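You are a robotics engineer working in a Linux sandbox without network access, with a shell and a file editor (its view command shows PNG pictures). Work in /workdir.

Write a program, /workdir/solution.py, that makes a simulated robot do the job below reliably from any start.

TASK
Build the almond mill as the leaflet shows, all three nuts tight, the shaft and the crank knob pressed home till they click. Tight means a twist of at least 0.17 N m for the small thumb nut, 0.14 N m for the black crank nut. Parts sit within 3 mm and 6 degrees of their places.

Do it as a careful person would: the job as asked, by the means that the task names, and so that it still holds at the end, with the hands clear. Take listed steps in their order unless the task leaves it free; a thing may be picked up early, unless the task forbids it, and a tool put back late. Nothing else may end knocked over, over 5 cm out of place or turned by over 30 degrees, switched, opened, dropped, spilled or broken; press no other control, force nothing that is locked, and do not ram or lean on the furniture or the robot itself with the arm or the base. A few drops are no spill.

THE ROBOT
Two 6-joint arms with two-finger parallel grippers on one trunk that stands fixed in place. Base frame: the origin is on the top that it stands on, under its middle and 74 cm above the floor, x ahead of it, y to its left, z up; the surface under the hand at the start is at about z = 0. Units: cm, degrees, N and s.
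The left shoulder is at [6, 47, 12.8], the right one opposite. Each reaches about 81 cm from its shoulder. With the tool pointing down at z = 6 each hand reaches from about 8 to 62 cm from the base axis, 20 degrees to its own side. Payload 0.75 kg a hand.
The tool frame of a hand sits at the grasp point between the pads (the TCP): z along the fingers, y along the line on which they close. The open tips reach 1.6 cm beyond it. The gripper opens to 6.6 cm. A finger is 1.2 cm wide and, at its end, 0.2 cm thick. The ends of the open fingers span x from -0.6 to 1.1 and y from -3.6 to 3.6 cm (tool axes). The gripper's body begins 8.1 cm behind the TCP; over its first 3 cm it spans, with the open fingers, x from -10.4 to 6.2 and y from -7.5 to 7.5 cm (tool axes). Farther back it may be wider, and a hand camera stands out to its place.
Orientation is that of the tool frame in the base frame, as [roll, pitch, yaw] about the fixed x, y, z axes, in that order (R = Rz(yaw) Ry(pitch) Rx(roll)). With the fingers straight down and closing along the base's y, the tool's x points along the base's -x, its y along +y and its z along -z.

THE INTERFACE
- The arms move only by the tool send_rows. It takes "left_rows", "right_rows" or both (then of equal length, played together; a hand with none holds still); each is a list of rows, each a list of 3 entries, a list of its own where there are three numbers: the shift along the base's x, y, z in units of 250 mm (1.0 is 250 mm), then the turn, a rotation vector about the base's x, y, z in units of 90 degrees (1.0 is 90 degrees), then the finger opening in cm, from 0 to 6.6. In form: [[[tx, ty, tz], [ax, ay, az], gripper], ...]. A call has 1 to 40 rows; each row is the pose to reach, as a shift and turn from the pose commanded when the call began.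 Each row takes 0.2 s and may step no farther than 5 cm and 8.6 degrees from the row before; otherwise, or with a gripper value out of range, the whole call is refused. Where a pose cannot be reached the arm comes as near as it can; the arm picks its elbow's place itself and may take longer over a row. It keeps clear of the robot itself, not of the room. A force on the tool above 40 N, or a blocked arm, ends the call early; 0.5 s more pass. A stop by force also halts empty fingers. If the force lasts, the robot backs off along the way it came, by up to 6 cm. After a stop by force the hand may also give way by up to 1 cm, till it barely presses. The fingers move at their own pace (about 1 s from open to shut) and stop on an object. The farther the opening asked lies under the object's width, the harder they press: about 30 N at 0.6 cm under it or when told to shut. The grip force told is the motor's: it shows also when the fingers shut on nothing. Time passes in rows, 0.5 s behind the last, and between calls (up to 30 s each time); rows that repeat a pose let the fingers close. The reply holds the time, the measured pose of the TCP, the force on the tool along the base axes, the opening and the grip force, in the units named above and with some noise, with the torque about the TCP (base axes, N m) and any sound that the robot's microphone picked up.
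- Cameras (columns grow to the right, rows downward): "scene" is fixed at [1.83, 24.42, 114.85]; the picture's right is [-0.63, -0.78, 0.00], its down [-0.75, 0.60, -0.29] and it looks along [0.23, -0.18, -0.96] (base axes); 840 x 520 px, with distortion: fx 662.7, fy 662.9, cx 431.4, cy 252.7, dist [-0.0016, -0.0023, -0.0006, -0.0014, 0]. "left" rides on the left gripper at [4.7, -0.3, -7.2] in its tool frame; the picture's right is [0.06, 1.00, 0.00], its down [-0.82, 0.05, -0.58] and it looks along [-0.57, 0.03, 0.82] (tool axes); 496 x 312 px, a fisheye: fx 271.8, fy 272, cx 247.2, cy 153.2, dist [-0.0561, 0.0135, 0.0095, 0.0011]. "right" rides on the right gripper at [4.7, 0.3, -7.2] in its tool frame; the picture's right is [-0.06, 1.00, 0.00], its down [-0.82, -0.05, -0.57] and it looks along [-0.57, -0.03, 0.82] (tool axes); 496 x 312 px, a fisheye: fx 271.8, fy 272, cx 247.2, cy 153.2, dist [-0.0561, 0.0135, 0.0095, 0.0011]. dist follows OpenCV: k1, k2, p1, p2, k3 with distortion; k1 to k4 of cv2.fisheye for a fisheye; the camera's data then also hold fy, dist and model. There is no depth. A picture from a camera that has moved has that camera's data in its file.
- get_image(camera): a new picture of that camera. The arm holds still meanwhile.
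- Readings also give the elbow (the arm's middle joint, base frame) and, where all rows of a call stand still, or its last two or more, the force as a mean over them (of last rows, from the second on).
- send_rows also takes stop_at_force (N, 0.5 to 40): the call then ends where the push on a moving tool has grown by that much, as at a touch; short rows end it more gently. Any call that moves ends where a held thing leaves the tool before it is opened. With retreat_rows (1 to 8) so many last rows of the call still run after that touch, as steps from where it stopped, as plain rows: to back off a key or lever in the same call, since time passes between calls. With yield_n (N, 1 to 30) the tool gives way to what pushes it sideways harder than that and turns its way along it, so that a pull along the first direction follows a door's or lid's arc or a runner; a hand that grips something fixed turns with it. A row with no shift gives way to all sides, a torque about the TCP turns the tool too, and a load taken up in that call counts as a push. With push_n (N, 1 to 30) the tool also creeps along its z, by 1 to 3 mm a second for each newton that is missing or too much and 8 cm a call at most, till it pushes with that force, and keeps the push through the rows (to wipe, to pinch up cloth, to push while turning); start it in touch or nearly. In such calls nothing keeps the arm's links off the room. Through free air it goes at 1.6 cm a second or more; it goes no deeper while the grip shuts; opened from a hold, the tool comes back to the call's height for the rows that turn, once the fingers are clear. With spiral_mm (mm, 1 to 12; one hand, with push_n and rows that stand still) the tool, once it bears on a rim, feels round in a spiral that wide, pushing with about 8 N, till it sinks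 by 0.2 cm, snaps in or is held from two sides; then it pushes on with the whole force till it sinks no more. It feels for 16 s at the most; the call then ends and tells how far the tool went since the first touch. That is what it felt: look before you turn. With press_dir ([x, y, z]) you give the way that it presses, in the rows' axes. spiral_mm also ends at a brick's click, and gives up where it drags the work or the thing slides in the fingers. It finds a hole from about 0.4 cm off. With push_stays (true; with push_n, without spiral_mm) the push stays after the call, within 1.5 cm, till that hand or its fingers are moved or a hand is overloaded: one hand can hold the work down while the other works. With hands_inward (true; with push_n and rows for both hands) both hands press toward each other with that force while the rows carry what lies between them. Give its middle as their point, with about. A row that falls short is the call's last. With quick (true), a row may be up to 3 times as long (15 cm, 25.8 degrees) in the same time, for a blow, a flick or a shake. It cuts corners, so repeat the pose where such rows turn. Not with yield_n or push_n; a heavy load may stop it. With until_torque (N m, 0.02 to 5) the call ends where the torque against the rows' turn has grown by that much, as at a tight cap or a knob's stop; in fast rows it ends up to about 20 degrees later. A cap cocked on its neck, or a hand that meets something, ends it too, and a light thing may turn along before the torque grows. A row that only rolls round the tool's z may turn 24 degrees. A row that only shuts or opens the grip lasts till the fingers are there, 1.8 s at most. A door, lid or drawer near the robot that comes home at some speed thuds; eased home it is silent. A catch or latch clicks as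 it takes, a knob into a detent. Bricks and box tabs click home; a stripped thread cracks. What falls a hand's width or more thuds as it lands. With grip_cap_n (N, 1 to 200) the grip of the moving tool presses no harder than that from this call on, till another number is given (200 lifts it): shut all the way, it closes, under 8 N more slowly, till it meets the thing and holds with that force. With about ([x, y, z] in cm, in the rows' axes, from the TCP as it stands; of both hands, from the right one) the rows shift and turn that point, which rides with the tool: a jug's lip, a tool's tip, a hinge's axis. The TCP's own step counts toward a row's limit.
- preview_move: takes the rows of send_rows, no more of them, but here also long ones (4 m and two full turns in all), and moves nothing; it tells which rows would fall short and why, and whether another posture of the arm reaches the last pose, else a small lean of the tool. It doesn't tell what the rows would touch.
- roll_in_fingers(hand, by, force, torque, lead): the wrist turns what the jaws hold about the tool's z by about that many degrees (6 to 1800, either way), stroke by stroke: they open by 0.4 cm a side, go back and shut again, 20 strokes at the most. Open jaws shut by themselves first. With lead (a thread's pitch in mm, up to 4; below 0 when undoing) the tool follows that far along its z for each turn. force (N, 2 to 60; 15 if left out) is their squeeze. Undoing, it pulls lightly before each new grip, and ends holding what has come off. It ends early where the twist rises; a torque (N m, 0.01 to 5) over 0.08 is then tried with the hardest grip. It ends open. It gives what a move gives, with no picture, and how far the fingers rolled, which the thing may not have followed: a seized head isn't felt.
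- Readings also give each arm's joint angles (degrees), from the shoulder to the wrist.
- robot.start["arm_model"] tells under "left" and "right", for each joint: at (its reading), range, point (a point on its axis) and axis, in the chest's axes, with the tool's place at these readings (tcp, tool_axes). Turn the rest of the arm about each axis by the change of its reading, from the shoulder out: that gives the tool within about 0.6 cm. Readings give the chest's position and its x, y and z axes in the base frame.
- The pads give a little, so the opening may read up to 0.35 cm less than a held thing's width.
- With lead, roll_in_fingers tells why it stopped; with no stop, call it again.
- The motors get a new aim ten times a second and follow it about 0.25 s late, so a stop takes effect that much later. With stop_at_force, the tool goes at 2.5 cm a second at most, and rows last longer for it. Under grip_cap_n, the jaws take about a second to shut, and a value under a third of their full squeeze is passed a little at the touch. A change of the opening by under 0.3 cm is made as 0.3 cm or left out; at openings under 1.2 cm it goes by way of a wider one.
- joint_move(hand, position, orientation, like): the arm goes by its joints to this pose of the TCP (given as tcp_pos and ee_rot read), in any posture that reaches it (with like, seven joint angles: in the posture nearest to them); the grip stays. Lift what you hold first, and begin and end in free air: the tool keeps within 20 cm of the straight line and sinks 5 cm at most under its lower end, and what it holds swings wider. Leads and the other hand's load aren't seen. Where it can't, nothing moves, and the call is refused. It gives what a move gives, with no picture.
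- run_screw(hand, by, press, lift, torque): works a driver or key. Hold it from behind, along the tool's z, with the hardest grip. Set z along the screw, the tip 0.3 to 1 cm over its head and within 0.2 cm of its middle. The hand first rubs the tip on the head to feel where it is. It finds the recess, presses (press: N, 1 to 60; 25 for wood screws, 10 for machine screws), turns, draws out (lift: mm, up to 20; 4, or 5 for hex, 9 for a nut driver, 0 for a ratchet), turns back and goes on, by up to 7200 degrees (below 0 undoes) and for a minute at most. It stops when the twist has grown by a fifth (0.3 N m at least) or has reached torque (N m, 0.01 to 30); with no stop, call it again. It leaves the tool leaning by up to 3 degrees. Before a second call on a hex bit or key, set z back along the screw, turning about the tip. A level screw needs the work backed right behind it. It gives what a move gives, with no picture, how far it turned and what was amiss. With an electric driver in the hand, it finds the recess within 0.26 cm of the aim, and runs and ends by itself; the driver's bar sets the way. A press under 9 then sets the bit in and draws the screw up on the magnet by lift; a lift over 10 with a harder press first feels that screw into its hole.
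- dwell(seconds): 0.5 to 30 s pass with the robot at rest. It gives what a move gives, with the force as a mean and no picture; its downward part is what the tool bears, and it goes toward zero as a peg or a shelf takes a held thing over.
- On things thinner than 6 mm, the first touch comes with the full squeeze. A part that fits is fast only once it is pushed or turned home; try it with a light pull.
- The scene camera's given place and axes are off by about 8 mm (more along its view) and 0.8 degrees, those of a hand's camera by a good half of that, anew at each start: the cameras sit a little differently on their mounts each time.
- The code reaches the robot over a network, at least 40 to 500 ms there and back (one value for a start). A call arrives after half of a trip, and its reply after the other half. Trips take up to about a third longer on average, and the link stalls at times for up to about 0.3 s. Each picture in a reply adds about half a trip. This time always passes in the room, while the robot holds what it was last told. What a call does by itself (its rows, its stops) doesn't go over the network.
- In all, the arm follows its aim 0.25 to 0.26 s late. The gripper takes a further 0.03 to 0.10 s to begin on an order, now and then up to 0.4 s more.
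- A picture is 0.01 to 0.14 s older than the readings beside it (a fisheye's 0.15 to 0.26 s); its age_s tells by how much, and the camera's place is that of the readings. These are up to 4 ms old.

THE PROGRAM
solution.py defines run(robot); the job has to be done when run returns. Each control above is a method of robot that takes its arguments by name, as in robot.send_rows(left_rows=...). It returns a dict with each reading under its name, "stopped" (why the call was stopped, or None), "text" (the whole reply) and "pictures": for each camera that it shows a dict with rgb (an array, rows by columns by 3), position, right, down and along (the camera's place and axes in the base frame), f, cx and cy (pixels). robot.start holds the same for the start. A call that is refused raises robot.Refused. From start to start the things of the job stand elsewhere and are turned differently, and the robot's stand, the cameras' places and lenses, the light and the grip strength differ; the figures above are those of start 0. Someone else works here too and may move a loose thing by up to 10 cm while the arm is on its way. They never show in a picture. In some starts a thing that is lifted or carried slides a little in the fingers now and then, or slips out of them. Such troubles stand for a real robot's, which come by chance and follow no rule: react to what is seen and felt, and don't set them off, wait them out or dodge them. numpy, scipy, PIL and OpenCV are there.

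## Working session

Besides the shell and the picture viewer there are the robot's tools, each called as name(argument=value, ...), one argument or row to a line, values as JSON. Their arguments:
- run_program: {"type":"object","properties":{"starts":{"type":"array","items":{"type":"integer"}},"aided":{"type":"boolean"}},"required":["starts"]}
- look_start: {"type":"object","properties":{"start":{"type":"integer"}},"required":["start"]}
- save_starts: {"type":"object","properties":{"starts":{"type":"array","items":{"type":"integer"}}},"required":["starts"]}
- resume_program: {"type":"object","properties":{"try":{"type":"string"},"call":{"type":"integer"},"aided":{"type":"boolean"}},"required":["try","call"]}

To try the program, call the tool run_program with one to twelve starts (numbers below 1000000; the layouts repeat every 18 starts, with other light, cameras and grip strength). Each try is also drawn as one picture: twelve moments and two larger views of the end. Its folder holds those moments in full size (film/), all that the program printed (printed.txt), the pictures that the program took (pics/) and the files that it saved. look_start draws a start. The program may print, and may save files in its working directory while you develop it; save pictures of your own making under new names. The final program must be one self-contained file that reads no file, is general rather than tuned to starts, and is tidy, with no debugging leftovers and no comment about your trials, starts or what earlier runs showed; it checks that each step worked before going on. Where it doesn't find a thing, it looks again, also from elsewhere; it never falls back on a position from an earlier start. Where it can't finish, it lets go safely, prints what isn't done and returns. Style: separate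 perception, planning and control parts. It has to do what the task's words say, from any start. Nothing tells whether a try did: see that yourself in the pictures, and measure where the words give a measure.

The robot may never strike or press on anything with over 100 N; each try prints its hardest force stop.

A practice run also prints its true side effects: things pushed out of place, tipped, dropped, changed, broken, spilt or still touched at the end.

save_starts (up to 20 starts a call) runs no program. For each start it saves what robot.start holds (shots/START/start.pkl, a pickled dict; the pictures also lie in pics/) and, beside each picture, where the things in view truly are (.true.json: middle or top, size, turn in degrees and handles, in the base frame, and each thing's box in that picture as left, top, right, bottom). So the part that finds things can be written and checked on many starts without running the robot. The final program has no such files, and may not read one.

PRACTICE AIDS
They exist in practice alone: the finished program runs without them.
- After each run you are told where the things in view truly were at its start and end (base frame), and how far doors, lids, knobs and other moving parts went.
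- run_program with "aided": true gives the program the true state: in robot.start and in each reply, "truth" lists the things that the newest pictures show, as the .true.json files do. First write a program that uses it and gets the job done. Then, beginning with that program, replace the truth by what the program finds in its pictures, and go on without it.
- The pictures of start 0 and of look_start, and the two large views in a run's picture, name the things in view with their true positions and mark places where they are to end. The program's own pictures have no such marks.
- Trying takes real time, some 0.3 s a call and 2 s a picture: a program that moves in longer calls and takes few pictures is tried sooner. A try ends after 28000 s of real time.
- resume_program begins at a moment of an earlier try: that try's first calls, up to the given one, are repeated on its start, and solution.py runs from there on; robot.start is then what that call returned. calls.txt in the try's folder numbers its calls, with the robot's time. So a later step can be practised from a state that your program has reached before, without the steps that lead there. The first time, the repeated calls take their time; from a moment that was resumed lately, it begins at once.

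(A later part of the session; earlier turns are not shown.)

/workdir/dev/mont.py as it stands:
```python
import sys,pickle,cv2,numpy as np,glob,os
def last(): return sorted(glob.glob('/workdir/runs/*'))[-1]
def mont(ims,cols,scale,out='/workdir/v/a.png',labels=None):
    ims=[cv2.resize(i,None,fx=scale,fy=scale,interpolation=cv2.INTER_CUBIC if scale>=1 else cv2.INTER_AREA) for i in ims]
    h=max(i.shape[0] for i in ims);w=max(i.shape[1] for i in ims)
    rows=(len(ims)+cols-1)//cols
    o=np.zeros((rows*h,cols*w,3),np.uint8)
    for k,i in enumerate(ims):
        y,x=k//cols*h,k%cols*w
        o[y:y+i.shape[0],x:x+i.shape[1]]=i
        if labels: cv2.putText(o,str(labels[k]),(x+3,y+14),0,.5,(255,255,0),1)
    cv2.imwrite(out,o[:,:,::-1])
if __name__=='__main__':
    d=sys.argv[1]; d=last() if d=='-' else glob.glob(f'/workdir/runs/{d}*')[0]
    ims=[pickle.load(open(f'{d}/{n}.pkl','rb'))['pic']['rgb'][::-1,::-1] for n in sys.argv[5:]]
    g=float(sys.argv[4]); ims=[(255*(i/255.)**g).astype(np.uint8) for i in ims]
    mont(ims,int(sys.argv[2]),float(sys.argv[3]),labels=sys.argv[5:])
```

```bash
cd /workdir/dev && cat src/17_parts.py src/20_view.py
```

```text
@dataclass(frozen=True)
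class Grip:
    """A way to hold a part: where the pads meet it, and how the tool stands there."""

    point: tuple
    width: float
    yaw: float = 0.0
    lean: float = 0.0
    spare: float = 1.6

    @property
    def opening(self):
        return min(WIDEST, self.width + self.spare)

    def tool(self, tilt):
        """The tool's pose in the part's axes, tilted about the line on which it closes."""
        sink = 0.6 * np.cos(np.radians(tilt)) + 0.55 * abs(np.sin(np.radians(tilt))) - 0.6
        return (shift(*self.point) @ turn_z(self.yaw) @ turn_x(self.lean) @ shift(z=sink)
                @ turn_y(-tilt) @ DOWN @ shift(*-PAD))


@dataclass(frozen=True)
class Kind:
    """A kind of thing. period: the turn after which it looks the same; 0 if it is round."""

    name: str
    shape: Shape
    period: float = 0
    grips: tuple = ()


def _base_shape():
    front = [(4.3, 4.3), (4.84, 4.3), (4.84, 4.78), (5.76, 4.78), (5.76, 4.3), (6.3, 4.3),
             (6.3, 6.3), (4.3, 6.3)]
    back = front + [(4.3, 5.76), (4.78, 5.76), (4.78, 4.84), (4.3, 4.84)]
    posts = [Prism(np.array(back if y > 0 else front) * (x, y), 1.6, 6.6)
             for x in (-1, 1) for y in (-1, 1)]
    studs = [Lathe([(0, 6.6), (0.29, 6.6), (0.29, 8.85), (0, 8.85)], a, a) for a in (-5.5, 5.5)]
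    return Shape(block(-7.72, 7.72, -7.72, 7.72, 0.35, 1.6), *posts, *studs)


def _drawer_shape():
    walls = [(-4.1, -4.7), (-3.6, -4.7), (-3.6, 5.0), (3.6, 5.0), (3.6, -4.7), (4.1, -4.7),
             (4.1, 5.5), (-4.1, 5.5)]
    return Shape(Prism(walls, 0, 4.0), block(-4.1, 4.1, -5.5, -4.7, 0, 4.7),
                 block(-3.6, 3.6, -4.7, 5.0, 0, 0.5))


def _flanged(bore, neck, neck_height, radius, height):
    return Shape(Lathe([(bore, 0), (neck, 0), (neck, neck_height), (radius, neck_height),
                        (radius, height), (bore, height)]))


def _tube(bore, radius, bottom, top):
    return Lathe([(bore, bottom), (radius, bottom), (radius, top), (bore, top)])


def _both_ways(point, width, yaw=0.0, lean=0.0, spare=1.6):
    return Grip(point, width, yaw, lean, spare), Grip(point, width, yaw + 180, -lean, spare)


BASE = Kind("mill base", _base_shape(), 360)
PANEL = Kind("side panel", Shape(block(-4.7, 4.7, -0.4, 0.4, 0, 5.0)), 180,
             _both_ways((0, 0, 3.8), 0.8, spare=1.3))
DRAWER = Kind("meal drawer", _drawer_shape(), 360, _both_ways((0, -5.1, 3.8), 0.8))
DECK = Kind("green deck plate",
            Shape(block(-6.7, 6.7, -6.7, 6.7, 0, 1.0,
                        [(5.5, 5.5, 0.33), (-5.5, -5.5, 0.33), (0, 0, 1.85)]),
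                  _tube(2.36, 2.89, 1.0, 2.2), _tube(0.42, 0.86, 1.0, 1.6)), 180,
            (Grip((0, 0, 1.8), 5.8, -45),))
THUMB_NUT = Kind("small thumb nut", _flanged(0.3, 0.6, 0.58, 1.23, 1.5),
                 grips=(Grip((-0.3, 0, 1.0), 2.5),))
SHAFT = Kind("mill shaft", Shape(Lathe([(0, 0), (0.39, 0), (0.39, 11.3), (0.28, 11.5), (0, 11.5)])),
             grips=(Grip((0, 0, 9.5), 0.8, spare=2.0),))
CONE = Kind("cone burr",
            Shape(Lathe([(0.44, 0), (1.4, 0), (0.9, 1.2), (0.9, 2.1), (0.44, 2.1)])),
            grips=(Grip((0, 0, 1.9), 1.8),))
RING = Kind("ring burr", Shape(_tube(1.73, 2.28, 0, 2.2)), grips=(Grip((0, 0, 1.95), 4.6),))
WORM = Kind("feed worm",
            Shape(Lathe([(0.44, 0.05), (1.0, 0.05), (1.0, 2.0), (0.85, 2.2), (0.44, 2.2)])),
            grips=(Grip((0, 0, 1.4), 2.0),))
HOPPER = Kind("copper hopper",
              Shape(Lathe([(2.37, 0), (2.68, 0), (2.68, 1.37), (4.6, 4.22), (4.6, 4.8),
                           (4.23, 4.8), (4.23, 4.28), (2.37, 1.41)])),
              grips=_both_ways((0, 4.42, 4.7), 0.37))
BRIDGE = Kind("black bridge",
              Shape(block(-5.27, 5.27, -1.2, 1.2, 0.58, 1.3, [(0, 0, 0.75)]),
                    block(-5.27, -4.78, -1.2, 1.2, 0, 0.58), block(4.78, 5.27, -1.2, 1.2, 0, 0.58)),
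              180, (Grip((0, 0, 1.05), 2.4),))
BUSH = Kind("brass bush", _flanged(0.42, 0.68, 0.8, 1.18, 1.5), grips=(Grip((0, 0, 1.5), 2.4),))
CRANK = Kind("mill crank",
             Shape(_tube(0.43, 1.14, 0, 1.17), block(0.9, 7.75, -0.7, 0.7, 0, 0.68),
                   Lathe([(0, 0.68), (0.34, 0.68), (0.34, 2.25), (0, 2.25)], 6.95)),
             360, _both_ways((2.3, 0, 0.75), 1.4))
SPACER = Kind("copper spacer", Shape(_tube(0.47, 1.08, 0, 0.8)), grips=(Grip((0, 0, 0.75), 2.2),))
CRANK_NUT = Kind("black crank nut", _flanged(0.4, 0.78, 0.58, 1.38, 1.45),
                 grips=(Grip((-0.3, 0, 1.0), 2.8),))
KNOB = Kind("crank knob",
            Shape(Lathe([(0, 0), (1.07, 0), (1.07, 1.6), (1.38, 2.07), (1.38, 3.08), (0.9, 3.6),
                         (0, 3.6)])),
            grips=(Grip((0, 0, 2.55), 2.8),))
RACK = Kind("panel rack",
            Shape(*(block(-3.5, 3.5, a, b, 0, 1.4)
                    for a, b in ((-5.6, -4.53), (-3.47, -0.53), (0.53, 3.47), (4.53, 5.6)))), 180)
HOLDER = Kind("shaft holder", Shape(_tube(0.48, 1.89, 0, 2.6)))
PEG = Kind("peg rest", Shape(Lathe([(0, 0), (1.6, 0), (1.6, 0.4), (0.33, 0.4), (0.33, 1.15),
                                    (0, 1.15)])))


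@dataclass(eq=False)
class Thing:
    """A thing on the table, where it was last seen."""

    kind: Kind
    pose: np.ndarray
    fitted: bool = False

    @property
    def body(self):
        return self.kind.shape, self.pose


# ======================================================================================
# PERCEPTION
# ======================================================================================

EDGE_BINS = 8


@dataclass
class Calibration:
    """How an arm's joints and its camera truly sit, against what is read."""

    kinematics: Kinematics = None
    joints: np.ndarray = field(default_factory=lambda: np.zeros(6))
    mount: np.ndarray = field(default_factory=lambda: np.zeros(6))

    def correction(self, angles):
        """The pose that takes the tool from where it is read to where it is."""
        if self.kinematics is None:
            return np.eye(4)
        forward = self.kinematics.forward
        return forward(angles + self.joints) @ inverse(forward(angles))


class View:
    """A picture, with the camera's place and, for a hand camera, the hand's state."""

    def __init__(self, picture, calibration, angles=None, read_tool=None, opening=None):
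        self.rgb = picture["rgb"]
        self.size = np.array(self.rgb.shape[1::-1])
        self.focal = np.array([picture["f"], picture.get("fy", picture["f"])])
        self.centre = np.array([picture["cx"], picture["cy"]])
        self.distortion = np.array(picture.get("dist", np.zeros(5)), float)
        self.fisheye = picture.get("model") == "fisheye"
        axes = np.array([picture[name] for name in ("right", "down", "along")]).T
        self.read_pose = make_pose(picture["position"], Rotation.from_matrix(axes).as_matrix())
        self.angles, self.read_tool, self.opening = angles, read_tool, opening
        self.calibrate(calibration)

    def calibrate(self, calibration):
        correction = calibration.correction(self.angles)
        self.pose = correction @ self.read_pose @ twist(calibration.mount)
        self.eye = self.pose[:3, 3]
        self.tool = None if self.read_tool is None else correction @ self.read_tool

    def project(self, points):
        local = (points - self.eye) @ self.pose[:3, :3]
        k = self.distortion
        if self.fisheye:
            radius = np.maximum(norm(local[..., :2]), 1e-9)
            angle = np.arctan2(radius, local[..., 2])
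            scale = angle * np.polyval([*k[::-1], 1], angle ** 2) / radius
            return local[..., :2] * scale[..., None] * self.focal + self.centre
        flat = local[..., :2] / np.maximum(local[..., 2:], 1e-3)
        square = (flat ** 2).sum(-1, keepdims=True)
        skew = 2 * (flat * k[[3, 2]]).sum(-1, keepdims=True)
        flat = flat * (1 + k[0] * square + k[1] * square ** 2 + skew) + square * k[[3, 2]]
        return flat * self.focal + self.centre

    def local_rays(self, pixels):
        flat = ((np.asarray(pixels, float) - self.centre) / self.focal).reshape(-1, 1, 2)
        lens = cv2.fisheye if self.fisheye else cv2
        flat = lens.undistortPoints(flat, np.eye(3), self.distortion).reshape(-1, 2)
        return unit(np.c_[flat, np.ones(len(flat))])

    def rays(self, pixels):
        return self.local_rays(pixels) @ self.pose[:3, :3].T

    def on_level(self, pixels, z):
        rays = self.rays(pixels)
        return self.eye + rays * ((z - self.eye[2]) / np.minimum(rays[:, 2:], -1e-3))

    def scale(self, point):
        """Pixels for each cm at that point."""
        return self.focal[0] / norm(point - self.eye)

    def behind_fingers(self, points, margin=0.08):
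        hidden = np.zeros(len(points), bool)
        if self.tool is None:
            return hidden
        local = apply(inverse(self.tool), np.vstack([self.eye, points]))
        for side, planes in itertools.product((-1, 1), FINGER_HULLS):
            mirrored = local * (1, side, 1) - (0, self.opening / 2, 0)
            heights = mirrored @ planes[:, :3].T + planes[:, 3] - margin
            slope = heights[1:] - heights[0] + 1e-12
            share = -heights[0] / slope
            enter = np.where(slope < 0, share, 0).max(1)
            leave = np.where(slope > 0, share, 1).min(1)
            hidden |= np.maximum(enter, 0) < np.minimum(leave, 1)
        return hidden

    def shows(self, points, margin=0.08):
        pixels = self.project(points)
        inside = ((pixels > 3) & (pixels < self.size - 4)).all(1)
        return inside & ~self.behind_fingers(points, margin)

    @cached_property
    def clear(self):
        """Mask of the pixels that the fingers leave free."""
        columns, rows = np.meshgrid(*(np.arange(1.5, n, 4) for n in self.size))
        points = self.eye + 30 * self.rays(np.c_[columns.ravel(), rows.ravel()])
        free = ~self.behind_fingers(points, 0.15).reshape(rows.shape)
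        return cv2.resize(free.astype(np.float32), tuple(self.size)) > 0.9

    @cached_property
    def tones(self):
        """Log brightness and two log colour contrasts."""
        smooth = cv2.GaussianBlur(self.rgb.astype(np.float32), (0, 0), 0.7)
        red, green, blue = np.moveaxis(np.log(smooth + 20), 2, 0)
        return np.dstack([(red + green + blue) / 3, red - green, (red + green) / 2 - blue])

    @cached_property
    def gradients(self):
        return [cv2.Scharr(self.tones, cv2.CV_32F, *order) / 32 for order in ((1, 0), (0, 1))]

    @cached_property
    def faint(self):
        """The edge strength that is hardly told from the picture's grain."""
        strength = np.sqrt(sum((g ** 2).sum(2) for g in self.gradients))
        return max(0.012, 3.0 * float(np.percentile(strength[self.clear], 35)))

    @cached_property
    def edge_maps(self):
        """For each direction across an edge, how surely one runs through or by each pixel."""
        gx, gy = self.gradients
        total = (gx ** 2 + gy ** 2).sum(2) + 1e-9
        maps = []
        for angle in np.arange(EDGE_BINS) * np.pi / EDGE_BINS:
            c, s = float(np.cos(angle)), float(np.sin(angle))
            power = ((c * gx + s * gy) ** 2).sum(2)
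            line = np.zeros((5, 5), np.uint8)
            dx, dy = round(2 * c), round(2 * s)
            cv2.line(line, (2 - dx, 2 - dy), (2 + dx, 2 + dy), 1)
            crest = power / (cv2.dilate(power, line) + 1e-9)
            sharp = (np.sqrt(power) - np.sqrt(cv2.erode(power, line))) ** 2
            sure = sharp / (sharp + self.faint ** 2 / 2) * crest ** 2 * (power / total) ** 3
            maps.append(np.maximum(sure, 0.7 * cv2.dilate(sure, np.ones((3, 3), np.uint8))))
        return np.array(maps)

    def edges_across(self, pixels, normals, reach):
        """Offsets along each normal at which edges cross it, and how sure each is."""
        steps = np.arange(-reach - 1, reach + 1.1, 0.5)
        spots = (pixels[:, None] + normals[:, None] * steps[:, None]).astype(np.float32)
        along = (normals[:, None, ::-1] * (1, -1)).astype(np.float32)
        slope = sum(cv2.remap(g, spots + along * k, None, cv2.INTER_CUBIC) * n[:, None, None]
                    for g, n in zip(self.gradients, normals.T) for k in (-1, 0, 1))
        strength = norm(slope) / 3
        before, here, after = strength[:, :-2], strength[:, 1:-1], strength[:, 2:]
        peak = (here >= before) & (here > after)
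        between = (before - after) / np.minimum(before - 2 * here + after, -1e-9) / 4
        sure = here ** 2 / (here ** 2 + (1.5 * self.faint) ** 2)
        return steps[1:-1] + between * peak, sure * peak


@dataclass
class Outline:
    """The edges of a shape that a view shows: in the shape's axes and in the picture."""

    points: np.ndarray
    pixels: np.ndarray
    normals: np.ndarray


def outline(view, shape, pose, others=(), spacing=3.0):
    """The edges in sight; others are (shape, pose) pairs that may stand before them."""
    eye = apply(inverse(pose), view.eye)
    points, directions = shape.edges(eye, spacing / view.scale(apply(pose, shape.middle)))
    placed = apply(pose, points)
    keep = np.flatnonzero(view.shows(placed))
    for body, place in ((shape, pose), *others):
        back = inverse(place)
        keep = keep[~body.hides(apply(back, placed[keep]), apply(back, view.eye))]
    pixels = view.project(placed[keep])
    along = unit(view.project(apply(pose, points[keep] + 0.01 * directions[keep])) - pixels)
    return Outline(points[keep], pixels, along[:, ::-1] * (1, -1))


def edge_support(view, edges, moves):
    """The share of an outline that lies on edges, for each move (moves x points x 2)."""
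    angles = np.arctan2(edges.normals[:, 1], edges.normals[:, 0])
    bins = np.rint(angles / np.pi * EDGE_BINS).astype(int) % EDGE_BINS
    spots = np.clip(np.rint(edges.pixels + moves), 0, view.size - 1).astype(np.int32)
    return view.edge_maps[bins, spots[..., 1], spots[..., 0]].sum(-1) / (len(bins) + 8)


def pixel_motion(view, edges, pose, pivot):
    """How each outline point moves in the picture with the six motions about a pivot."""
    local = apply(inverse(pivot) @ pose, edges.points)
    moved = [apply(pivot @ twist(step), local) for step in np.eye(6) * 1e-3]
    return (view.project(np.array(moved)) - edges.pixels) / 1e-3


@dataclass
class Fit:
    """A pose found in pictures: the share of its edges seen there, and their number."""

    pose: np.ndarray
    support: float
    count: int


def refine(views, shape, pose, freedom, others=(), pivot=None, reach=4.0, carried=False):
    """Draws a shape onto the nearest edges of the views.

    freedom: how far the pose may be off, along and about the axes of the pivot, which is given
    in the shape's axes. A carried shape's pose is given in the tool's axes.
    """
    pivot = np.eye(4) if pivot is None else pivot
    stiffness = 1 / np.maximum(np.array(freedom, float), 1e-4) ** 2
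    total, support, count = np.zeros(6), 0.0, 0
    for widths in ((reach / 2, reach / 3, reach / 4), (1.0, 0.8, 0.7), (0.7, 0.6, 0.6)):
        rows = []
        for view in views:
            placed = view.tool @ pose if carried else pose
            edges = outline(view, shape, placed, others)
            if len(edges.points):
                motion = pixel_motion(view, edges, placed, placed @ pivot)
                rows.append(((motion * edges.normals).sum(2).T,
                             *view.edges_across(edges.pixels, edges.normals, np.ceil(reach))))
        if not rows:
            return Fit(pose, 0.0, 0)
        slopes, offsets, sure = (np.vstack(column) for column in zip(*rows))
        step = np.zeros(6)
        for width in np.repeat(widths, 3):
            belief = sure * np.exp(-0.5 * ((offsets - (slopes @ step)[:, None]) / width) ** 2)
            seen = belief.sum(1)
            aim = (belief * offsets).sum(1) / (seen + 1e-9)
            weighted = slopes.T * (seen / (seen + 0.25))
            step = np.linalg.solve(weighted @ slopes + np.diag(stiffness),
                                   weighted @ aim - stiffness * total)
        pose = pose @ pivot @ twist(step) @ inverse(pivot)
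        total += step
        near = np.abs(offsets - (slopes @ step)[:, None]) < 1.1
        count = len(slopes)
        support = float((sure * near).max(1).sum() / (count + 8))
    return Fit(pose, support, count)


def search(views, shape, poses, offsets, others=(), carried=False, keep=1):
    """The best few of the poses, each shifted by its best offset, with their support."""
    found = []
    for pose in poses:
        support, weight = np.zeros(len(offsets)), 1e-9
        for view in views:
            frame = view.tool if carried else np.eye(4)
            edges = outline(view, shape, frame @ pose, others, spacing=4.0)
            if len(edges.points):
                pivot = frame @ shift(*pose[:3, 3])
                moves = np.tensordot(offsets, pixel_motion(view, edges, frame @ pose, pivot)[:3], 1)
                support += edge_support(view, edges, moves) * len(edges.points)
                weight += len(edges.points)
        for _ in range(keep):
            best = support.argmax()
            found.append((support[best] / weight, shift(*offsets[best]) @ pose))
            support[norm(offsets - offsets[best]) < 0.25] = 0
    return sorted(found, key=lambda entry: -entry[0])[:keep]


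def offsets_within(step, x=0.0, y=0.0, z=0.0):
    axes = [np.arange(-round(reach / step), round(reach / step) + 1) * step for reach in (x, y, z)]
    return np.array(np.meshgrid(*axes)).reshape(3, -1).T


def locate(views, shape, pose, within, turn=0.0, others=(), lift=0.03, lean=0.05):
    """Finds a standing shape within some cm and some degrees of a pose."""
    step = 1.5 / max(view.scale(pose[:3, 3]) for view in views)
    count = int(np.ceil(np.radians(turn) * shape.radius / step / 2.5))
    poses = [pose @ turn_z(yaw) for yaw in np.linspace(-turn, turn, 2 * count + 1)]
    found = search(views, shape, poses, offsets_within(step, within, within), others, keep=2)
    freedom = (1, 1, lift, lean, lean, 5 if turn else 0)
    fits = [refine(views, shape, guess, freedom, others) for _, guess in found]
    return max(fits, key=lambda fit: fit.support)
```

```bash
cd /workdir/dev && cat src/30_plan.py src/40_control.py
```

```text
# ======================================================================================
# PLANNING
# ======================================================================================

FARTHEST = 0.985
MAST_RADIUS = 5.5


@dataclass
class Choice:
    """A grip with its tilt, the tool's pose for it, and how much speaks against it."""

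    cost: float
    hand: str
    grip: Grip
    tilt: float
    tool: np.ndarray


class Planner:
    """Chooses grips, places and ways that the arms reach and that touch nothing."""

    def __init__(self, kinematics, things):
        self.kinematics, self.things = kinematics, things
        self.clutter = lambda points: np.zeros(len(points))

    def posture_cost(self, hand, tool):
        arm = self.kinematics[hand]
        angles = arm.solve(tool)
        if angles is None:
            return np.inf
        room = np.minimum(angles - arm.limits[:, 0], arm.limits[:, 1] - angles)
        stretch = norm(tool[:3, 3] - tool[:3, 2] * arm.hand - arm.shoulder) / (arm.upper + arm.fore)
        if room.min() < 5 or stretch > FARTHEST or angles[4] < 15 or abs(angles[3]) > 100:
            return np.inf
        elbow_out = abs(arm.elbow(angles)[1]) - abs(arm.shoulder[1])
        return (max(0, stretch - 0.95) * 30 + max(0, 35 - angles[4]) / 20
                + max(0, 20 - room.min()) / 15 + abs(angles[5]) / 400 + abs(angles[3]) / 200
                + max(0, elbow_out - 8) ** 2 / 4)

    def contact_cost(self, points, margin, ignored=()):
        """Grows as the points come nearer than the margin to a thing or to the mast."""
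        gaps = [norm(points[:, :2]).min() - MAST_RADIUS]
        for thing in self.things:
            shape, pose = thing.body
            near = norm(points[:, :2] - pose[:2, 3]) < shape.radius + margin + 1
            if near.any() and thing not in ignored:
                gaps.append(shape.clearance(apply(inverse(pose), points[near])).min())
        return float(np.sum(np.maximum(0, 1 - np.array(gaps) / margin) ** 2))

    def tool_cost(self, hand, tool, opening, rise, ignored=()):
        """What speaks against a tool pose and against the way straight up from it."""
        cost = max(self.posture_cost(hand, tool), self.posture_cost(hand, raised(tool, rise)))
        if not np.isfinite(cost):
            return cost
        body, fingers = apply(tool, HAND_POINTS), apply(tool, both_fingers(FINGER_POINTS, opening))
        return (cost + 6 * self.contact_cost(body, 1.5) + 6 * max(0, 1.5 - body[:, 2].min()) ** 2
                + 3 * self.contact_cost(fingers, 0.8, ignored)
                + 6 * self.clutter(np.vstack([body, fingers])).max())

    def best_turn(self, hand, kind, pose, held, opening, rise, ignored=(), liking=None):
        """The best tool pose, with its cost, among the turns that leave a part looking alike."""
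        options = []
        for yaw in np.arange(0, 360, kind.period or 15):
            tool = pose @ turn_z(yaw) @ held
            cost = self.tool_cost(hand, tool, opening, rise, ignored)
            options.append((cost + (liking(tool) if liking else 0), tool))
        return min(options, key=lambda option: option[0])

    def transfer(self, hand, thing, goal, rise, tilts, pick_rise=4.0):
        """The best grip with which one hand takes a thing from its place to a goal."""
        best = Choice(np.inf, hand, None, 0, None)
        for tilt, grip in itertools.product(tilts, thing.kind.grips):
            cost = abs(tilt) / 20
            if cost < best.cost:
                held = grip.tool(tilt)
                taking, tool = self.best_turn(hand, thing.kind, thing.pose, held, grip.opening,
                                              pick_rise, [thing])
                cost += taking
            if cost < best.cost:
                cost += self.best_turn(hand, thing.kind, goal, held, grip.width + 0.8, rise,
                                       [thing])[0]
            if cost < best.cost:
                best = Choice(cost, hand, grip, tilt, tool)
        return best

    def within_reach(self, hand, tool):
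        """The pose, drawn level toward the shoulder as far as the arm's length demands."""
        arm = self.kinematics[hand]
        wrist = tool[:3, 3] - tool[:3, 2] * arm.hand - arm.shoulder
        allowed = np.sqrt(max((FARTHEST * (arm.upper + arm.fore)) ** 2 - wrist[2] ** 2, 1))
        return shift(*unit(wrist[:2]) * min(0, allowed - norm(wrist[:2]))) @ tool

    def route(self, hand, start, end, opening, load=None, ignored=()):
        """Poses that lead up, across and down; load: points carried, in the tool's axes."""
        arm = self.kinematics[hand]
        points = np.vstack([HAND_POINTS[::3], both_fingers(FINGER_POINTS[::2], opening)]
                           + ([] if load is None else [load]))
        options = []
        lowest = min(start[2, 3], end[2, 3])
        for level in np.arange(lowest, max(lowest + 4, 36), 2.5):
            ends = [[self.within_reach(hand, raised(pose, rise))
                     for rise in np.linspace(0, max(0, level - pose[2, 3]), 6)]
                    for pose in (start, end)]
            first, last = (arm.solve(column[-1]) for column in ends)
            count = int(np.abs((last - first) * (1, 1, 1, 0.5, 0.5, 0.3)).max() / 2.5) + 3
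            across = [arm.forward(angles) for angles in np.linspace(first, last, count)]
            swept = np.vstack([apply(pose, points) for pose in across])
            cost = (self.contact_cost(swept, 3.0, ignored) + self.clutter(swept).max()
                    + max(0, 3 - swept[:, 2].min()))
            options.append((cost + 0.004 * level, ends[0] + across + ends[1][::-1]))
            if cost < 0.01:
                break
        return min(options, key=lambda option: option[0])[1]


# ======================================================================================
# CONTROL
# ======================================================================================

# Half the angle through which each joint's aim moves before its friction gives way.
JOINT_PLAY = np.array([0.28, 0.45, 0.3, 0.1, 0.03, 0.2])
# Degrees by which shoulder and elbow give way for each cm that the wrist lies out from them.
JOINT_SAG = 0.0215


class Setback(Exception):
    """A step that did not work out."""


class Link:
    """The robot, with its newest readings."""

    def __init__(self, robot):
        self.robot, self.readings = robot, dict(robot.start)
        self.replies = []

    def call(self, control, **arguments):
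        try:
            reply = getattr(self.robot, control)(**arguments)
        except self.robot.Refused as refusal:
            raise Setback(f"the robot refused {control}: {refusal}") from refusal
        self.readings.update(reply)
        self.replies.append(reply["text"])
        return reply


class Arm:
    """Moves one hand to true poses, allowing for its calibration, its sag and its friction."""

    def __init__(self, link, hand):
        self.link, self.hand = link, hand
        start = link.readings
        self.kinematics = Kinematics(start["arm_model"][hand], np.array(start["chest position"]))
        self.calibration = Calibration(self.kinematics)
        self.ordered_opening = WIDEST
        self.lead, self.bias = np.zeros(6), np.zeros(6)
        self.order, self.anchored = self._order_for(self.angles), False

    def _reading(self, name):
        return np.array(self.link.readings[f"{self.hand}_{name}"], float)

    @property
    def opening(self):
        return float(self._reading("gripper_width"))

    @property
    def force(self):
        return self._reading("wrist_force")

    @property
    def torque(self):
        return float(self._reading("ft_torque")[2])

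    @property
    def read_angles(self):
        return self.kinematics.angles(self._reading("joint angles"))

    @property
    def read_tool(self):
        return make_pose(self._reading("tcp_pos"),
                         self.kinematics.forward(self.read_angles)[:3, :3])

    @property
    def tool(self):
        return self.calibration.correction(self.read_angles) @ self.read_tool

    @property
    def angles(self):
        return self.angles_for(self.tool)

    def angles_for(self, pose):
        angles = self.kinematics.solve(pose)
        if angles is None:
            raise Setback(f"a pose lies beyond the {self.hand} arm's reach")
        return angles

    def look(self):
        picture = self.link.call("get_image", camera=self.hand)["pictures"][self.hand]
        return View(picture, self.calibration, self.read_angles, self.read_tool, self.opening)

    def _order_for(self, aim):
        """The angles to command so that joints without friction would rest at the aim."""
        arm = self.kinematics
        fore = arm.fore * np.sin(np.radians(aim[1] + aim[2]))
        upper = arm.upper * np.sin(np.radians(aim[1] + arm.crook))
        sag = JOINT_SAG * np.array([0, upper + fore, fore, 0, 0, 0])
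        return aim + self.bias - sag - self.calibration.joints

    @property
    def aim(self):
        angles = self.angles
        return angles + self.order - self._order_for(angles)

    def anchor(self):
        """Commands the present pose outright, so that rows start from a known one."""
        pose = self.kinematics.forward(self.order)
        self.link.call("joint_move", hand=self.hand, position=pose[:3, 3].tolist(),
                       orientation=Rotation.from_matrix(pose[:3, :3]).as_euler("xyz", True).tolist(),
                       like=self._reading("joint angles").tolist())
        self.anchored = True

    def play(self, aims, openings=None, touching=False, **options):
        """Sends a row for each set of joint aims; tells why they were stopped, if they were.

        Unless the tool is touching something, what it falls short by is made up for next time.
        """
        forward = self.kinematics.forward
        before, steps = self.angles, np.diff([self.aim, *aims], axis=0)
        if openings is None:
            openings = [self.ordered_opening] * len(aims)
        self.ordered_opening = openings[-1]
        for first in range(0, len(aims), 40):
            origin = forward(self.order)
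            orders = [self._order_for(aim) for aim in aims[first:first + 40]]
            rows = [[((pose[:3, 3] - origin[:3, 3]) / 25).tolist(),
                     (rotation_between(origin, pose) / 90).tolist(), float(opening)]
                    for pose, opening in zip(map(forward, orders), openings[first:])]
            reply = self.link.call("send_rows", **{f"{self.hand}_rows": rows}, **options)
            self.order = orders[-1]
            if reply["stopped"] or "push_n" in options:
                self.lead = np.zeros(6)
                self.order, self.anchored = self._order_for(self.angles), False
                return reply["stopped"]
        for step in steps:
            self.lead = np.clip(self.lead + step, -JOINT_PLAY, JOINT_PLAY)
        lag = aims[-1] - self.angles
        stuck = np.abs(self.angles - before) < 0.25
        self.lead[stuck] = np.clip(lag, -JOINT_PLAY, JOINT_PLAY)[stuck]
        if not touching:
            self.bias = np.clip(self.bias + lag - self.lead, -3, 3)
        return None

    def stay(self, rows=1, **options):
        return self.play([self.aim] * rows, **options)

    def past_friction(self, path):
        """Aims with which the joints follow a path of angles even where they turn back."""
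        aims, lead = [], self.lead
        for angles, step in zip(path, np.diff([self.angles, *path], axis=0)):
            lead = lead + np.clip(np.abs(step) / 0.12, 0, 1) * (np.sign(step) * JOINT_PLAY - lead)
            aims.append(angles + lead)
        return aims

    def follow(self, way, pace=3.8, swing=7.5, rest=0, **options):
        """Moves along poses by at most pace cm and swing degrees a row, easing in and out."""
        way = [self.tool, *way]
        rows = [max(norm(b[:3, 3] - a[:3, 3]) / pace, norm(rotation_between(a, b)) / swing, 1e-6)
                for a, b in zip(way, way[1:])]
        marks = np.r_[0, np.cumsum(rows)]
        steps = np.ones(int(np.ceil(marks[-1])))
        if marks[-1] * pace > 3:
            steps = np.r_[0.4, steps, 0.5, 0.2]
        spots = np.interp(np.cumsum(steps) / steps.sum() * marks[-1], marks, np.arange(len(way)))
        legs = np.minimum(spots.astype(int), len(way) - 2)
        path = [self.angles_for(blend(way[leg], way[leg + 1], spot - leg))
                for leg, spot in zip(legs, spots)]
        aims = self.past_friction(path)
        return self.play(aims + aims[-1:] * rest, **options)

    def move(self, target, pace=1.5, rest=1, **options):
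        return self.follow([target], pace, 5, rest, **options)

    def descend(self, target, across=0.08, along=0.1):
        """Comes down on a pose in ever shorter steps, correcting with each, and never rises."""
        for height in (2.0, 0.9, 0.35, 0, 0, 0):
            above = self.tool[2, 3] - target[2, 3]
            if above < along and flat_distance(self.tool, target) < across:
                return True
            if above > height + 0.2 or height == 0:
                if self.move(raised(target, min(height, above))):
                    break
        return False

    def set_opening(self, opening, **options):
        self.ordered_opening = float(np.clip(opening, 0, WIDEST))
        self.stay(2, touching=True, **options)
```

```bash
cd /workdir/dev && cat x0.py x2.py x3.py load.py
```

```text
def setup(robot):
    global link,arms,things,plan,T
    link=Link(robot);arms={h:Arm(link,h) for h in HANDS}
    for h,(j,m) in _pk.load(open('/workdir/dev/cal0.pkl','rb')).items(): arms[h].calibration.joints=j;arms[h].calibration.mount=m
    T=dict(base=(BASE,35.1,9.8,0,-81),drawer=(DRAWER,14.6,10.35,0,-176),deck=(DECK,44.5,48.55,0,-111.3),nut=(THUMB_NUT,22.7,31.75,0,0),nut2=(THUMB_NUT,12.6,36.4,0,0),bnut=(CRANK_NUT,33.35,24.1,0,0),bush=(BUSH,49.26,7.4,0,0),knob=(KNOB,31.2,39.44,0,0),
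      cone=(CONE,43,-15.2,0,0),ring=(RING,15.9,-8.8,0,0),spacer=(SPACER,18.7,-27.5,0,0),worm=(WORM,24.9,-25.8,0,0),peg=(PEG,29.2,-10.5,0,0),hopper=(HOPPER,53.96,-20.16,0,0),bridge=(BRIDGE,39.65,-25.6,0,146),crank=(CRANK,17.2,-1.4,0,178.9),
      p0=(PANEL,40.55,26.6,.4,-90),p1=(PANEL,44.55,26.6,.4,-90),p2=(PANEL,48.55,26.6,.4,-90),rack=(RACK,44.55,26.6,0,-90),holder=(HOLDER,47.6,-3.35,0,0),shaft=(SHAFT,47.6,-3.35,.4,0))
    T={k:Thing(v[0],upright(v[1:4],v[4])) for k,v in T.items()};things=list(T.values())
    plan=Planner({h:a.kinematics for h,a in arms.items()},things)
def others(t): return [o.body for o in things if o is not t and flat_distance(o.pose,t.pose)<15]
def travel(arm,end,held=None,thing=None):
    load=None if held is None else apply(held,thing.kind.shape.hull)
    arm.follow(plan.route(arm.hand,arm.tool,end,max(arm.opening,arm.ordered_opening),load,[thing] if held is not None else ()),pace=3.8 if held is None else 3)
def pick(arm,t,ch,lift=4):
    k=t.kind;rel=inverse(t.pose)@ch.tool
    arm.ordered_opening=6.6;travel(arm,plan.within_reach(arm.hand,raised(ch.tool,5)))
    arm.stay()
    v=arm.look();f=locate([v],k.shape,t.pose,1.0,4 if k.period else 0,others(t));t.pose=f.pose
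    log('seen',k.name,show(k,f.pose),'sup %.2f'%f.support,'truth',truth(k,f.pose))
    tool=t.pose@rel;arm.ordered_opening=ch.grip.opening
    if arm.opening-ch.grip.opening>2: arm.stay()
    ok=arm.descend(tool,.1,.08);log('at grasp',ok,arm.tool[:3,3]-tool[:3,3],rotation_between(tool,arm.tool))
    arm.set_opening(0);held=inverse(arm.tool)@t.pose;log('closed',arm.opening,'nominal',ch.grip.width,arm.tool[:3,3]-tool[:3,3])
    held=shift(y=-apply(held@rel@inverse(ch.grip.tool(ch.tilt)),ch.grip.point)[1])@held
    arm.move(raised(arm.tool,lift),pace=1)
    return inhand(arm,t,held)
def inhand(arm,t,held,v=None):
    k=t.kind;v=v or arm.look();pivot=inverse(held)@shift(*PAD)
    f=refine([v],k.shape,held,(.2,.1,.1,3,4,3),pivot=pivot,reach=8,carried=True)
    d=inverse(shift(*PAD))@f.pose@inverse(held)@shift(*PAD)
    log('held',k.name,'d',d[:3,3],rotation_between(np.eye(4),d),'sup %.2f'%f.support,f.count,show(k,v.tool@f.pose),'truth',truth(k,v.tool@f.pose))
    _pk.dump((k.name,v.tool@held,v.tool@f.pose),open('h%d.pkl'%v.n,'wb'))
    return turn_z(rotation_between(np.eye(4),d)[2])@held if k.period else held
def lower(arm,t,tool,rise):
    tool=raised(tool,-zfix(arm,t))
    arm.descend(raised(tool,rise+.5),.06,.25)
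    v=arm.look();log('hover',t.kind.name,'believed',show(t.kind,arm.tool@t.held),'truth',truth(t.kind,arm.tool@t.held),'base',truth(BASE))
    _pk.dump((t.kind.name,v.tool@t.held,T['base'].pose),open('h%d.pkl'%v.n,'wb'))
    spir=0
    for k in range(25):
        h=arm.tool[2,3]-tool[2,3]
        nxt=h-(.35 if h>rise-.3 or h<.5 else min(1.2,h-.3))
        arm.move(raised(tool,max(nxt,-.1)),pace=.6)
        h=arm.tool[2,3]-tool[2,3];log('h %.2f'%h,'xy',(arm.tool-tool)[:2,3],'truth',truth(t.kind,arm.tool@t.held))
        if h<.0 or (h<.25 and arm.force[2]>7): return True
        if arm.force[2]>9:
            if t.kind in (THUMB_NUT,CRANK_NUT,SHAFT,KNOB): return True
            spir+=1
            if spir>2: return False
            arm.stay(2,push_n=5,spiral_mm=3,press_dir=[0,0,-1])
            log('after spiral h %.2f'%(arm.tool[2,3]-tool[2,3]),'xy',(arm.tool-tool)[:2,3],'truth',truth(t.kind,arm.tool@t.held),truth(BASE))
            tool=shift(*(arm.tool-tool)[:2,3])@tool
def fit_part(arm,t,goal,rise,tilts=(0,),lift=4):
    goal=T['base'].pose@goal
    ch=plan.transfer(arm.hand,t,goal,rise+1,tilts);log('=====',t.kind.name,ch.cost,ch.tilt)
    t.held=pick(arm,t,ch,lift)
    cost,tool=plan.best_turn(arm.hand,t.kind,goal,inverse(t.held),ch.grip.width+.8,rise+1,[t])
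    travel(arm,raised(tool,rise+3),t.held,t)
    ok=lower(arm,t,tool,rise);log('lowered',ok)
    t.pose=goal;t.grip=ch.grip
    return ok
def leave(arm,t):
    arm.set_opening(t.grip.width+.9);arm.move(raised(arm.tool,4));arm.set_opening(6.6);v=arm.look()
    f=locate([v],t.kind.shape,t.pose,.5,3 if t.kind.period else 0,others(t),lift=.2)
    log('left',show(t.kind,f.pose),'sup %.2f'%f.support,'goal',show(t.kind,t.pose),'truth',truth(t.kind,t.pose),truth(BASE))
def see_base(arm):
    b=T['base'];vs=[]
    for yaw in (-20,-100):
        arm.ordered_opening=6.6;travel(arm,shift(*b.pose[:2,3],15)@turn_z(yaw)@turn_y(10)@DOWN@shift(4,0,0));arm.stay();vs.append(arm.look())
        f=locate(vs[-1:],BASE.shape,b.pose,1,4,others(b));log('base',show(BASE,f.pose),f.support,truth(BASE))
    f=locate(vs,BASE.shape,b.pose,1,4,others(b));log('base both',show(BASE,f.pose),f.support,truth(BASE));b.pose=f.pose
STEPS=(('p0',upright((0,5.3,1.6),0),5,3),('p1',upright((5.3,0,1.6),90),5,3),('p2',upright((-5.3,0,1.6),90),5,3),('drawer',upright((0,-.75,1.6)),5,4),('deck',upright((0,0,6.6)),2.4,4),
 ('nut',upright((5.5,5.5,7.6)),1.4,4),('nut2',upright((-5.5,-5.5,7.6)),1.4,4),('shaft',shift(z=7),1.8,4),('cone',shift(z=8.2),10.3,4),('ring',shift(z=7.6),10.9,4),('worm',shift(z=10.3),8.2,4),('hopper',shift(z=8.8),9.7,4),
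 ('bridge',shift(z=13),5,4),('bush',shift(z=13.5),5,4),('crank',shift(z=15),3.5,4),('spacer',shift(z=16.2),2.3,4),('bnut',shift(z=17),1.5,4),('knob',shift(6.95,0,15.7),1.6,4))
def done(upto):
    b=T['base'];b.pose=upright((35.11,9.80,.05),-80.8)
    for n,g,_,_ in STEPS:
        T[n].pose=b.pose@g;T[n].grip=T[n].kind.grips[0]
        if n==upto: break
def step(n): return [s for s in STEPS if s[0]==n][0]
def zfix(arm,t):
    tr=truth(t.kind,arm.tool@t.held)
    if tr:
        dz=tr[0][2]-apply(arm.tool@t.held,t.kind.shape.middle)[2]
        if abs(dz)>.25: log('SLID',dz);t.held=inverse(arm.tool)@raised(arm.tool@t.held,dz);return dz
    return 0
def wristed(arm,tool,point,d):
    """tool pose with the point (tool axes) moved by d=(dx,dy,dyaw) with the wrist joints only"""
    K=arm.kinematics;q=K.solve(tool)
    def f(q): P=K.forward(q);return np.r_[apply(P,point)[:2],rotation_between(tool,P)[2]]
    J=np.array([(f(q+e*.01)-f(q))/.01 for e in np.eye(6)[3:]]).T
    return K.forward(q+np.r_[0,0,0,np.linalg.solve(J,d)])
def lower(arm,t,tool,rise):
    tool=raised(tool,-zfix(arm,t))
    arm.descend(raised(tool,rise+.3),.08,.25)
    log('hover',t.kind.name,'believed',show(t.kind,arm.tool@t.held),'truth',truth(t.kind,arm.tool@t.held),'base',truth(BASE))
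    if t.kind is not PANEL:
        v=arm.look();_pk.dump((t.kind.name,v.tool@t.held,T['base'].pose),open('h%d.pkl'%v.n,'wb'))
    for push in (2,3,5,8):
        arm.stay(2,push_n=push,spiral_mm=3,press_dir=[0,0,-1])
        h=arm.tool[2,3]-tool[2,3];log('h %.2f'%h,'xy',(arm.tool-tool)[:2,3],'truth',truth(t.kind,arm.tool@t.held),truth(BASE))
        if h<.25 or t.kind in (THUMB_NUT,CRANK_NUT,SHAFT,KNOB): return True
def jiggle(arm,target,rows=24,amp=(1.3,.8,1.2),per=(12,4.8,8)):
    K=arm.kinematics;a=K.solve(arm.tool);b=K.solve(target);lead=K.solve(arm._past_friction(target))-b
    k=np.arange(1,rows+1)[:,None];Q=a+lead+(b-a)*k/rows
    Q[:,3:]+=np.array(amp)*np.sin(2*np.pi*k/np.array(per))
    return arm.send([K.forward(q) for q in Q]+[K.forward(Q[-1])])
def hover(arm,target,tol=.08):
    for h in (2,.9,.35):
        if arm.tool[2,3]>target[2,3]+h+.2: arm.move(raised(target,h))
    for k in range(3):
        h=arm.tool[2,3]-target[2,3]
        if h<.15 and flat_distance(arm.tool,target)<tol: break
        arm.move(raised(target,min(0,h)))
def lower(arm,t,tool,rise):
    tool=raised(tool,-zfix(arm,t))
    hover(arm,raised(tool,rise+.25))
    log('hover',t.kind.name,'believed',show(t.kind,arm.tool@t.held),'truth',truth(t.kind,arm.tool@t.held),'base',truth(BASE))
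    def rep(s):
        h=arm.tool[2,3]-tool[2,3];log(s,'h %.2f'%h,'xy',(arm.tool-tool)[:2,3],'F',arm.force,'truth',truth(t.kind,arm.tool@t.held),truth(BASE));return h
    h=rep('at')
    if t.kind not in (PANEL,DRAWER):
        v=arm.look();_pk.dump((t.kind.name,v.tool@t.held,T['base'].pose),open('h%d.pkl'%v.n,'wb'))
    spir=0
    for k in range(25):
        if h>rise-.35 or arm.force[2]>5: jiggle(arm,raised(tool,h-.3));h=rep('jig')
        else: arm.move(raised(tool,max(h-1.5,.3 if h>.55 else -.15)),pace=.6);h=rep('down')
        if h<0 or (h<.25 and arm.force[2]>5): return True
        if arm.force[2]>8:
            if t.kind in (THUMB_NUT,CRANK_NUT,SHAFT,KNOB): return True
            spir+=1
            if spir>2: return False
            arm.stay(2,push_n=3,spiral_mm=3,press_dir=[0,0,-1]);h=rep('spiral');tool=shift(*(arm.tool-tool)[:2,3])@tool
def jiggle(arm,target,rows=24,amp=(1.3,.8,1.2),per=(12,4.8,8)):
    a=arm.angles;b=arm.angles_for(target);lead=arm.past_friction([b])[0]-b
    k=np.arange(1,rows+1)[:,None];Q=a+lead+(b-a)*k/rows
    Q[:,3:]+=np.array(amp)*np.sin(2*np.pi*k/np.array(per))
    return arm.play([*Q,Q[-1]])
def roll(arm,q,to,step=22,**k):
    a=arm.angles;n=int(np.ceil(abs(to-a[5])/step));q=q.copy();q[5]=to;lead=arm.past_friction([q])[0]-q
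    return arm.play([q*(1,1,1,1,1,0)+lead+(0,0,0,0,0,x) for x in np.linspace(a[5],to,n+1)],**k)
def roll(arm,to,step=22,**k):
    a=arm.aim;n=int(np.ceil(abs(to-a[5])/step))
    return arm.play([np.r_[a[:5],x] for x in np.linspace(a[5],to,n+1)[1:]],**k)
def run(robot):
    setup(robot);arm=arms['left'];done('nut');arm.ordered_opening=3.6;t=T['nut']
    arm.order=arm._order_for(arm.angles+[0.11,-0.34,0.54,0.01,-0.42,-0.89]);tool=make_pose(t.pose[:3,3]+(0,0,2.0),(turn_z(yaw_of(arm.tool)+180)@DOWN)[:3,:3])
    arm.move(raised(arm.tool,3),touching=True);arm.anchor();arm.look();arm.descend(tool)
    arm.set_opening(0,grip_cap_n=200)
    for k in range(45):
        a=arm.aim;arm.play([a+(0,0,0,0,0,x) for x in (1.5,3)],touching=True);log('turn',k,(arm.tool-tool)[:3,3],arm.aim-arm.angles,arm.torque,arm.opening,truth(t.kind,t.pose),truth(BASE))
    arm.set_opening(3.6);log(truth(t.kind,t.pose))
import os
os.environ.setdefault('OMP_NUM_THREADS','1')
import glob,pickle,sys,time,json
exec(compile(''.join(open(f).read() for f in sorted(glob.glob('/workdir/dev/src/*.py'))),'/workdir/dev/all.py','exec'))
open('/workdir/dev/all.py','w').write(''.join(open(f).read() for f in sorted(glob.glob('/workdir/dev/src/*.py'))))
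from mont import mont
np.set_printoptions(precision=2,suppress=True,linewidth=170)
ST=pickle.load(open('/workdir/shots/0/start.pkl','rb'))
KIN={h:Kinematics(ST['arm_model'][h],np.array([0,0,12.8])) for h in HANDS}
def rundir(d): return sorted(glob.glob('/workdir/runs/*'))[-1] if d=='-' else glob.glob(f'/workdir/runs/{d}_*')[0]
def oldview(run,name,cal=None):
    d=pickle.load(open(f'{rundir(run)}/{name}.pkl','rb'));h=d['cam']
    if h=='scene': return View(d['pic'],Calibration())
    q=KIN[h].angles(d[h+'_joint angles'])
    v=View(d['pic'],cal[h] if cal else Calibration(KIN[h]),q,make_pose(d[h+'_tcp_pos'],KIN[h].forward(q)[:3,:3]),d[h+'_gripper_width']);v.hand=h;v.name=name
    return v
def overlay(v,items,z=3,crop=None,gamma=.6,others=(),pad=12,size=None):
    im=(255*(v.rgb/255.)**gamma).astype(np.uint8);P=[]
    for sh,T in items: P.append(outline(v,sh,T,[o for o in list(items)+list(others) if o[1] is not T],spacing=3).pixels)
    x0=y0=0
    if crop is not None:
        a=v.project(apply(items[crop][1],items[crop][0].hull));c=(a.min(0)+a.max(0))/2;r=min((a.max(0)-a.min(0)).max()/2+pad,156)
        x0,y0=np.clip(c-r,0,v.size-2*r).astype(int);im=im[y0:y0+int(2*r),x0:x0+int(2*r)]
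        if size: z=size/im.shape[0]
    im=cv2.resize(im,None,fx=z,fy=z,interpolation=cv2.INTER_CUBIC)
    for p,col in zip(P,itertools.cycle([(255,0,0),(0,255,255),(255,0,255),(0,0,255)])):
        for u in p: cv2.circle(im,tuple(np.rint(((u-(x0,y0)+.5)*z-.5)*8).astype(int).tolist()),5,col,-1,cv2.LINE_AA,3)
    return im[::-1,::-1] if v.fisheye else im
def view(run,n):
    pic,j,m,sg,a,tr=pickle.load(open(f'{rundir(run)}/v{n}.pkl','rb'))
    h=None if sg is None else 'left' if sg<0 else 'right'
    v=View(pic,Calibration(KIN.get(h),j,m),*a);v.truth=tr;v.hand=h;v.n=n;return v
def views(run): return [view(run,n) for n in sorted(int(os.path.basename(f)[1:-4]) for f in glob.glob(rundir(run)+'/v*.pkl'))]
```

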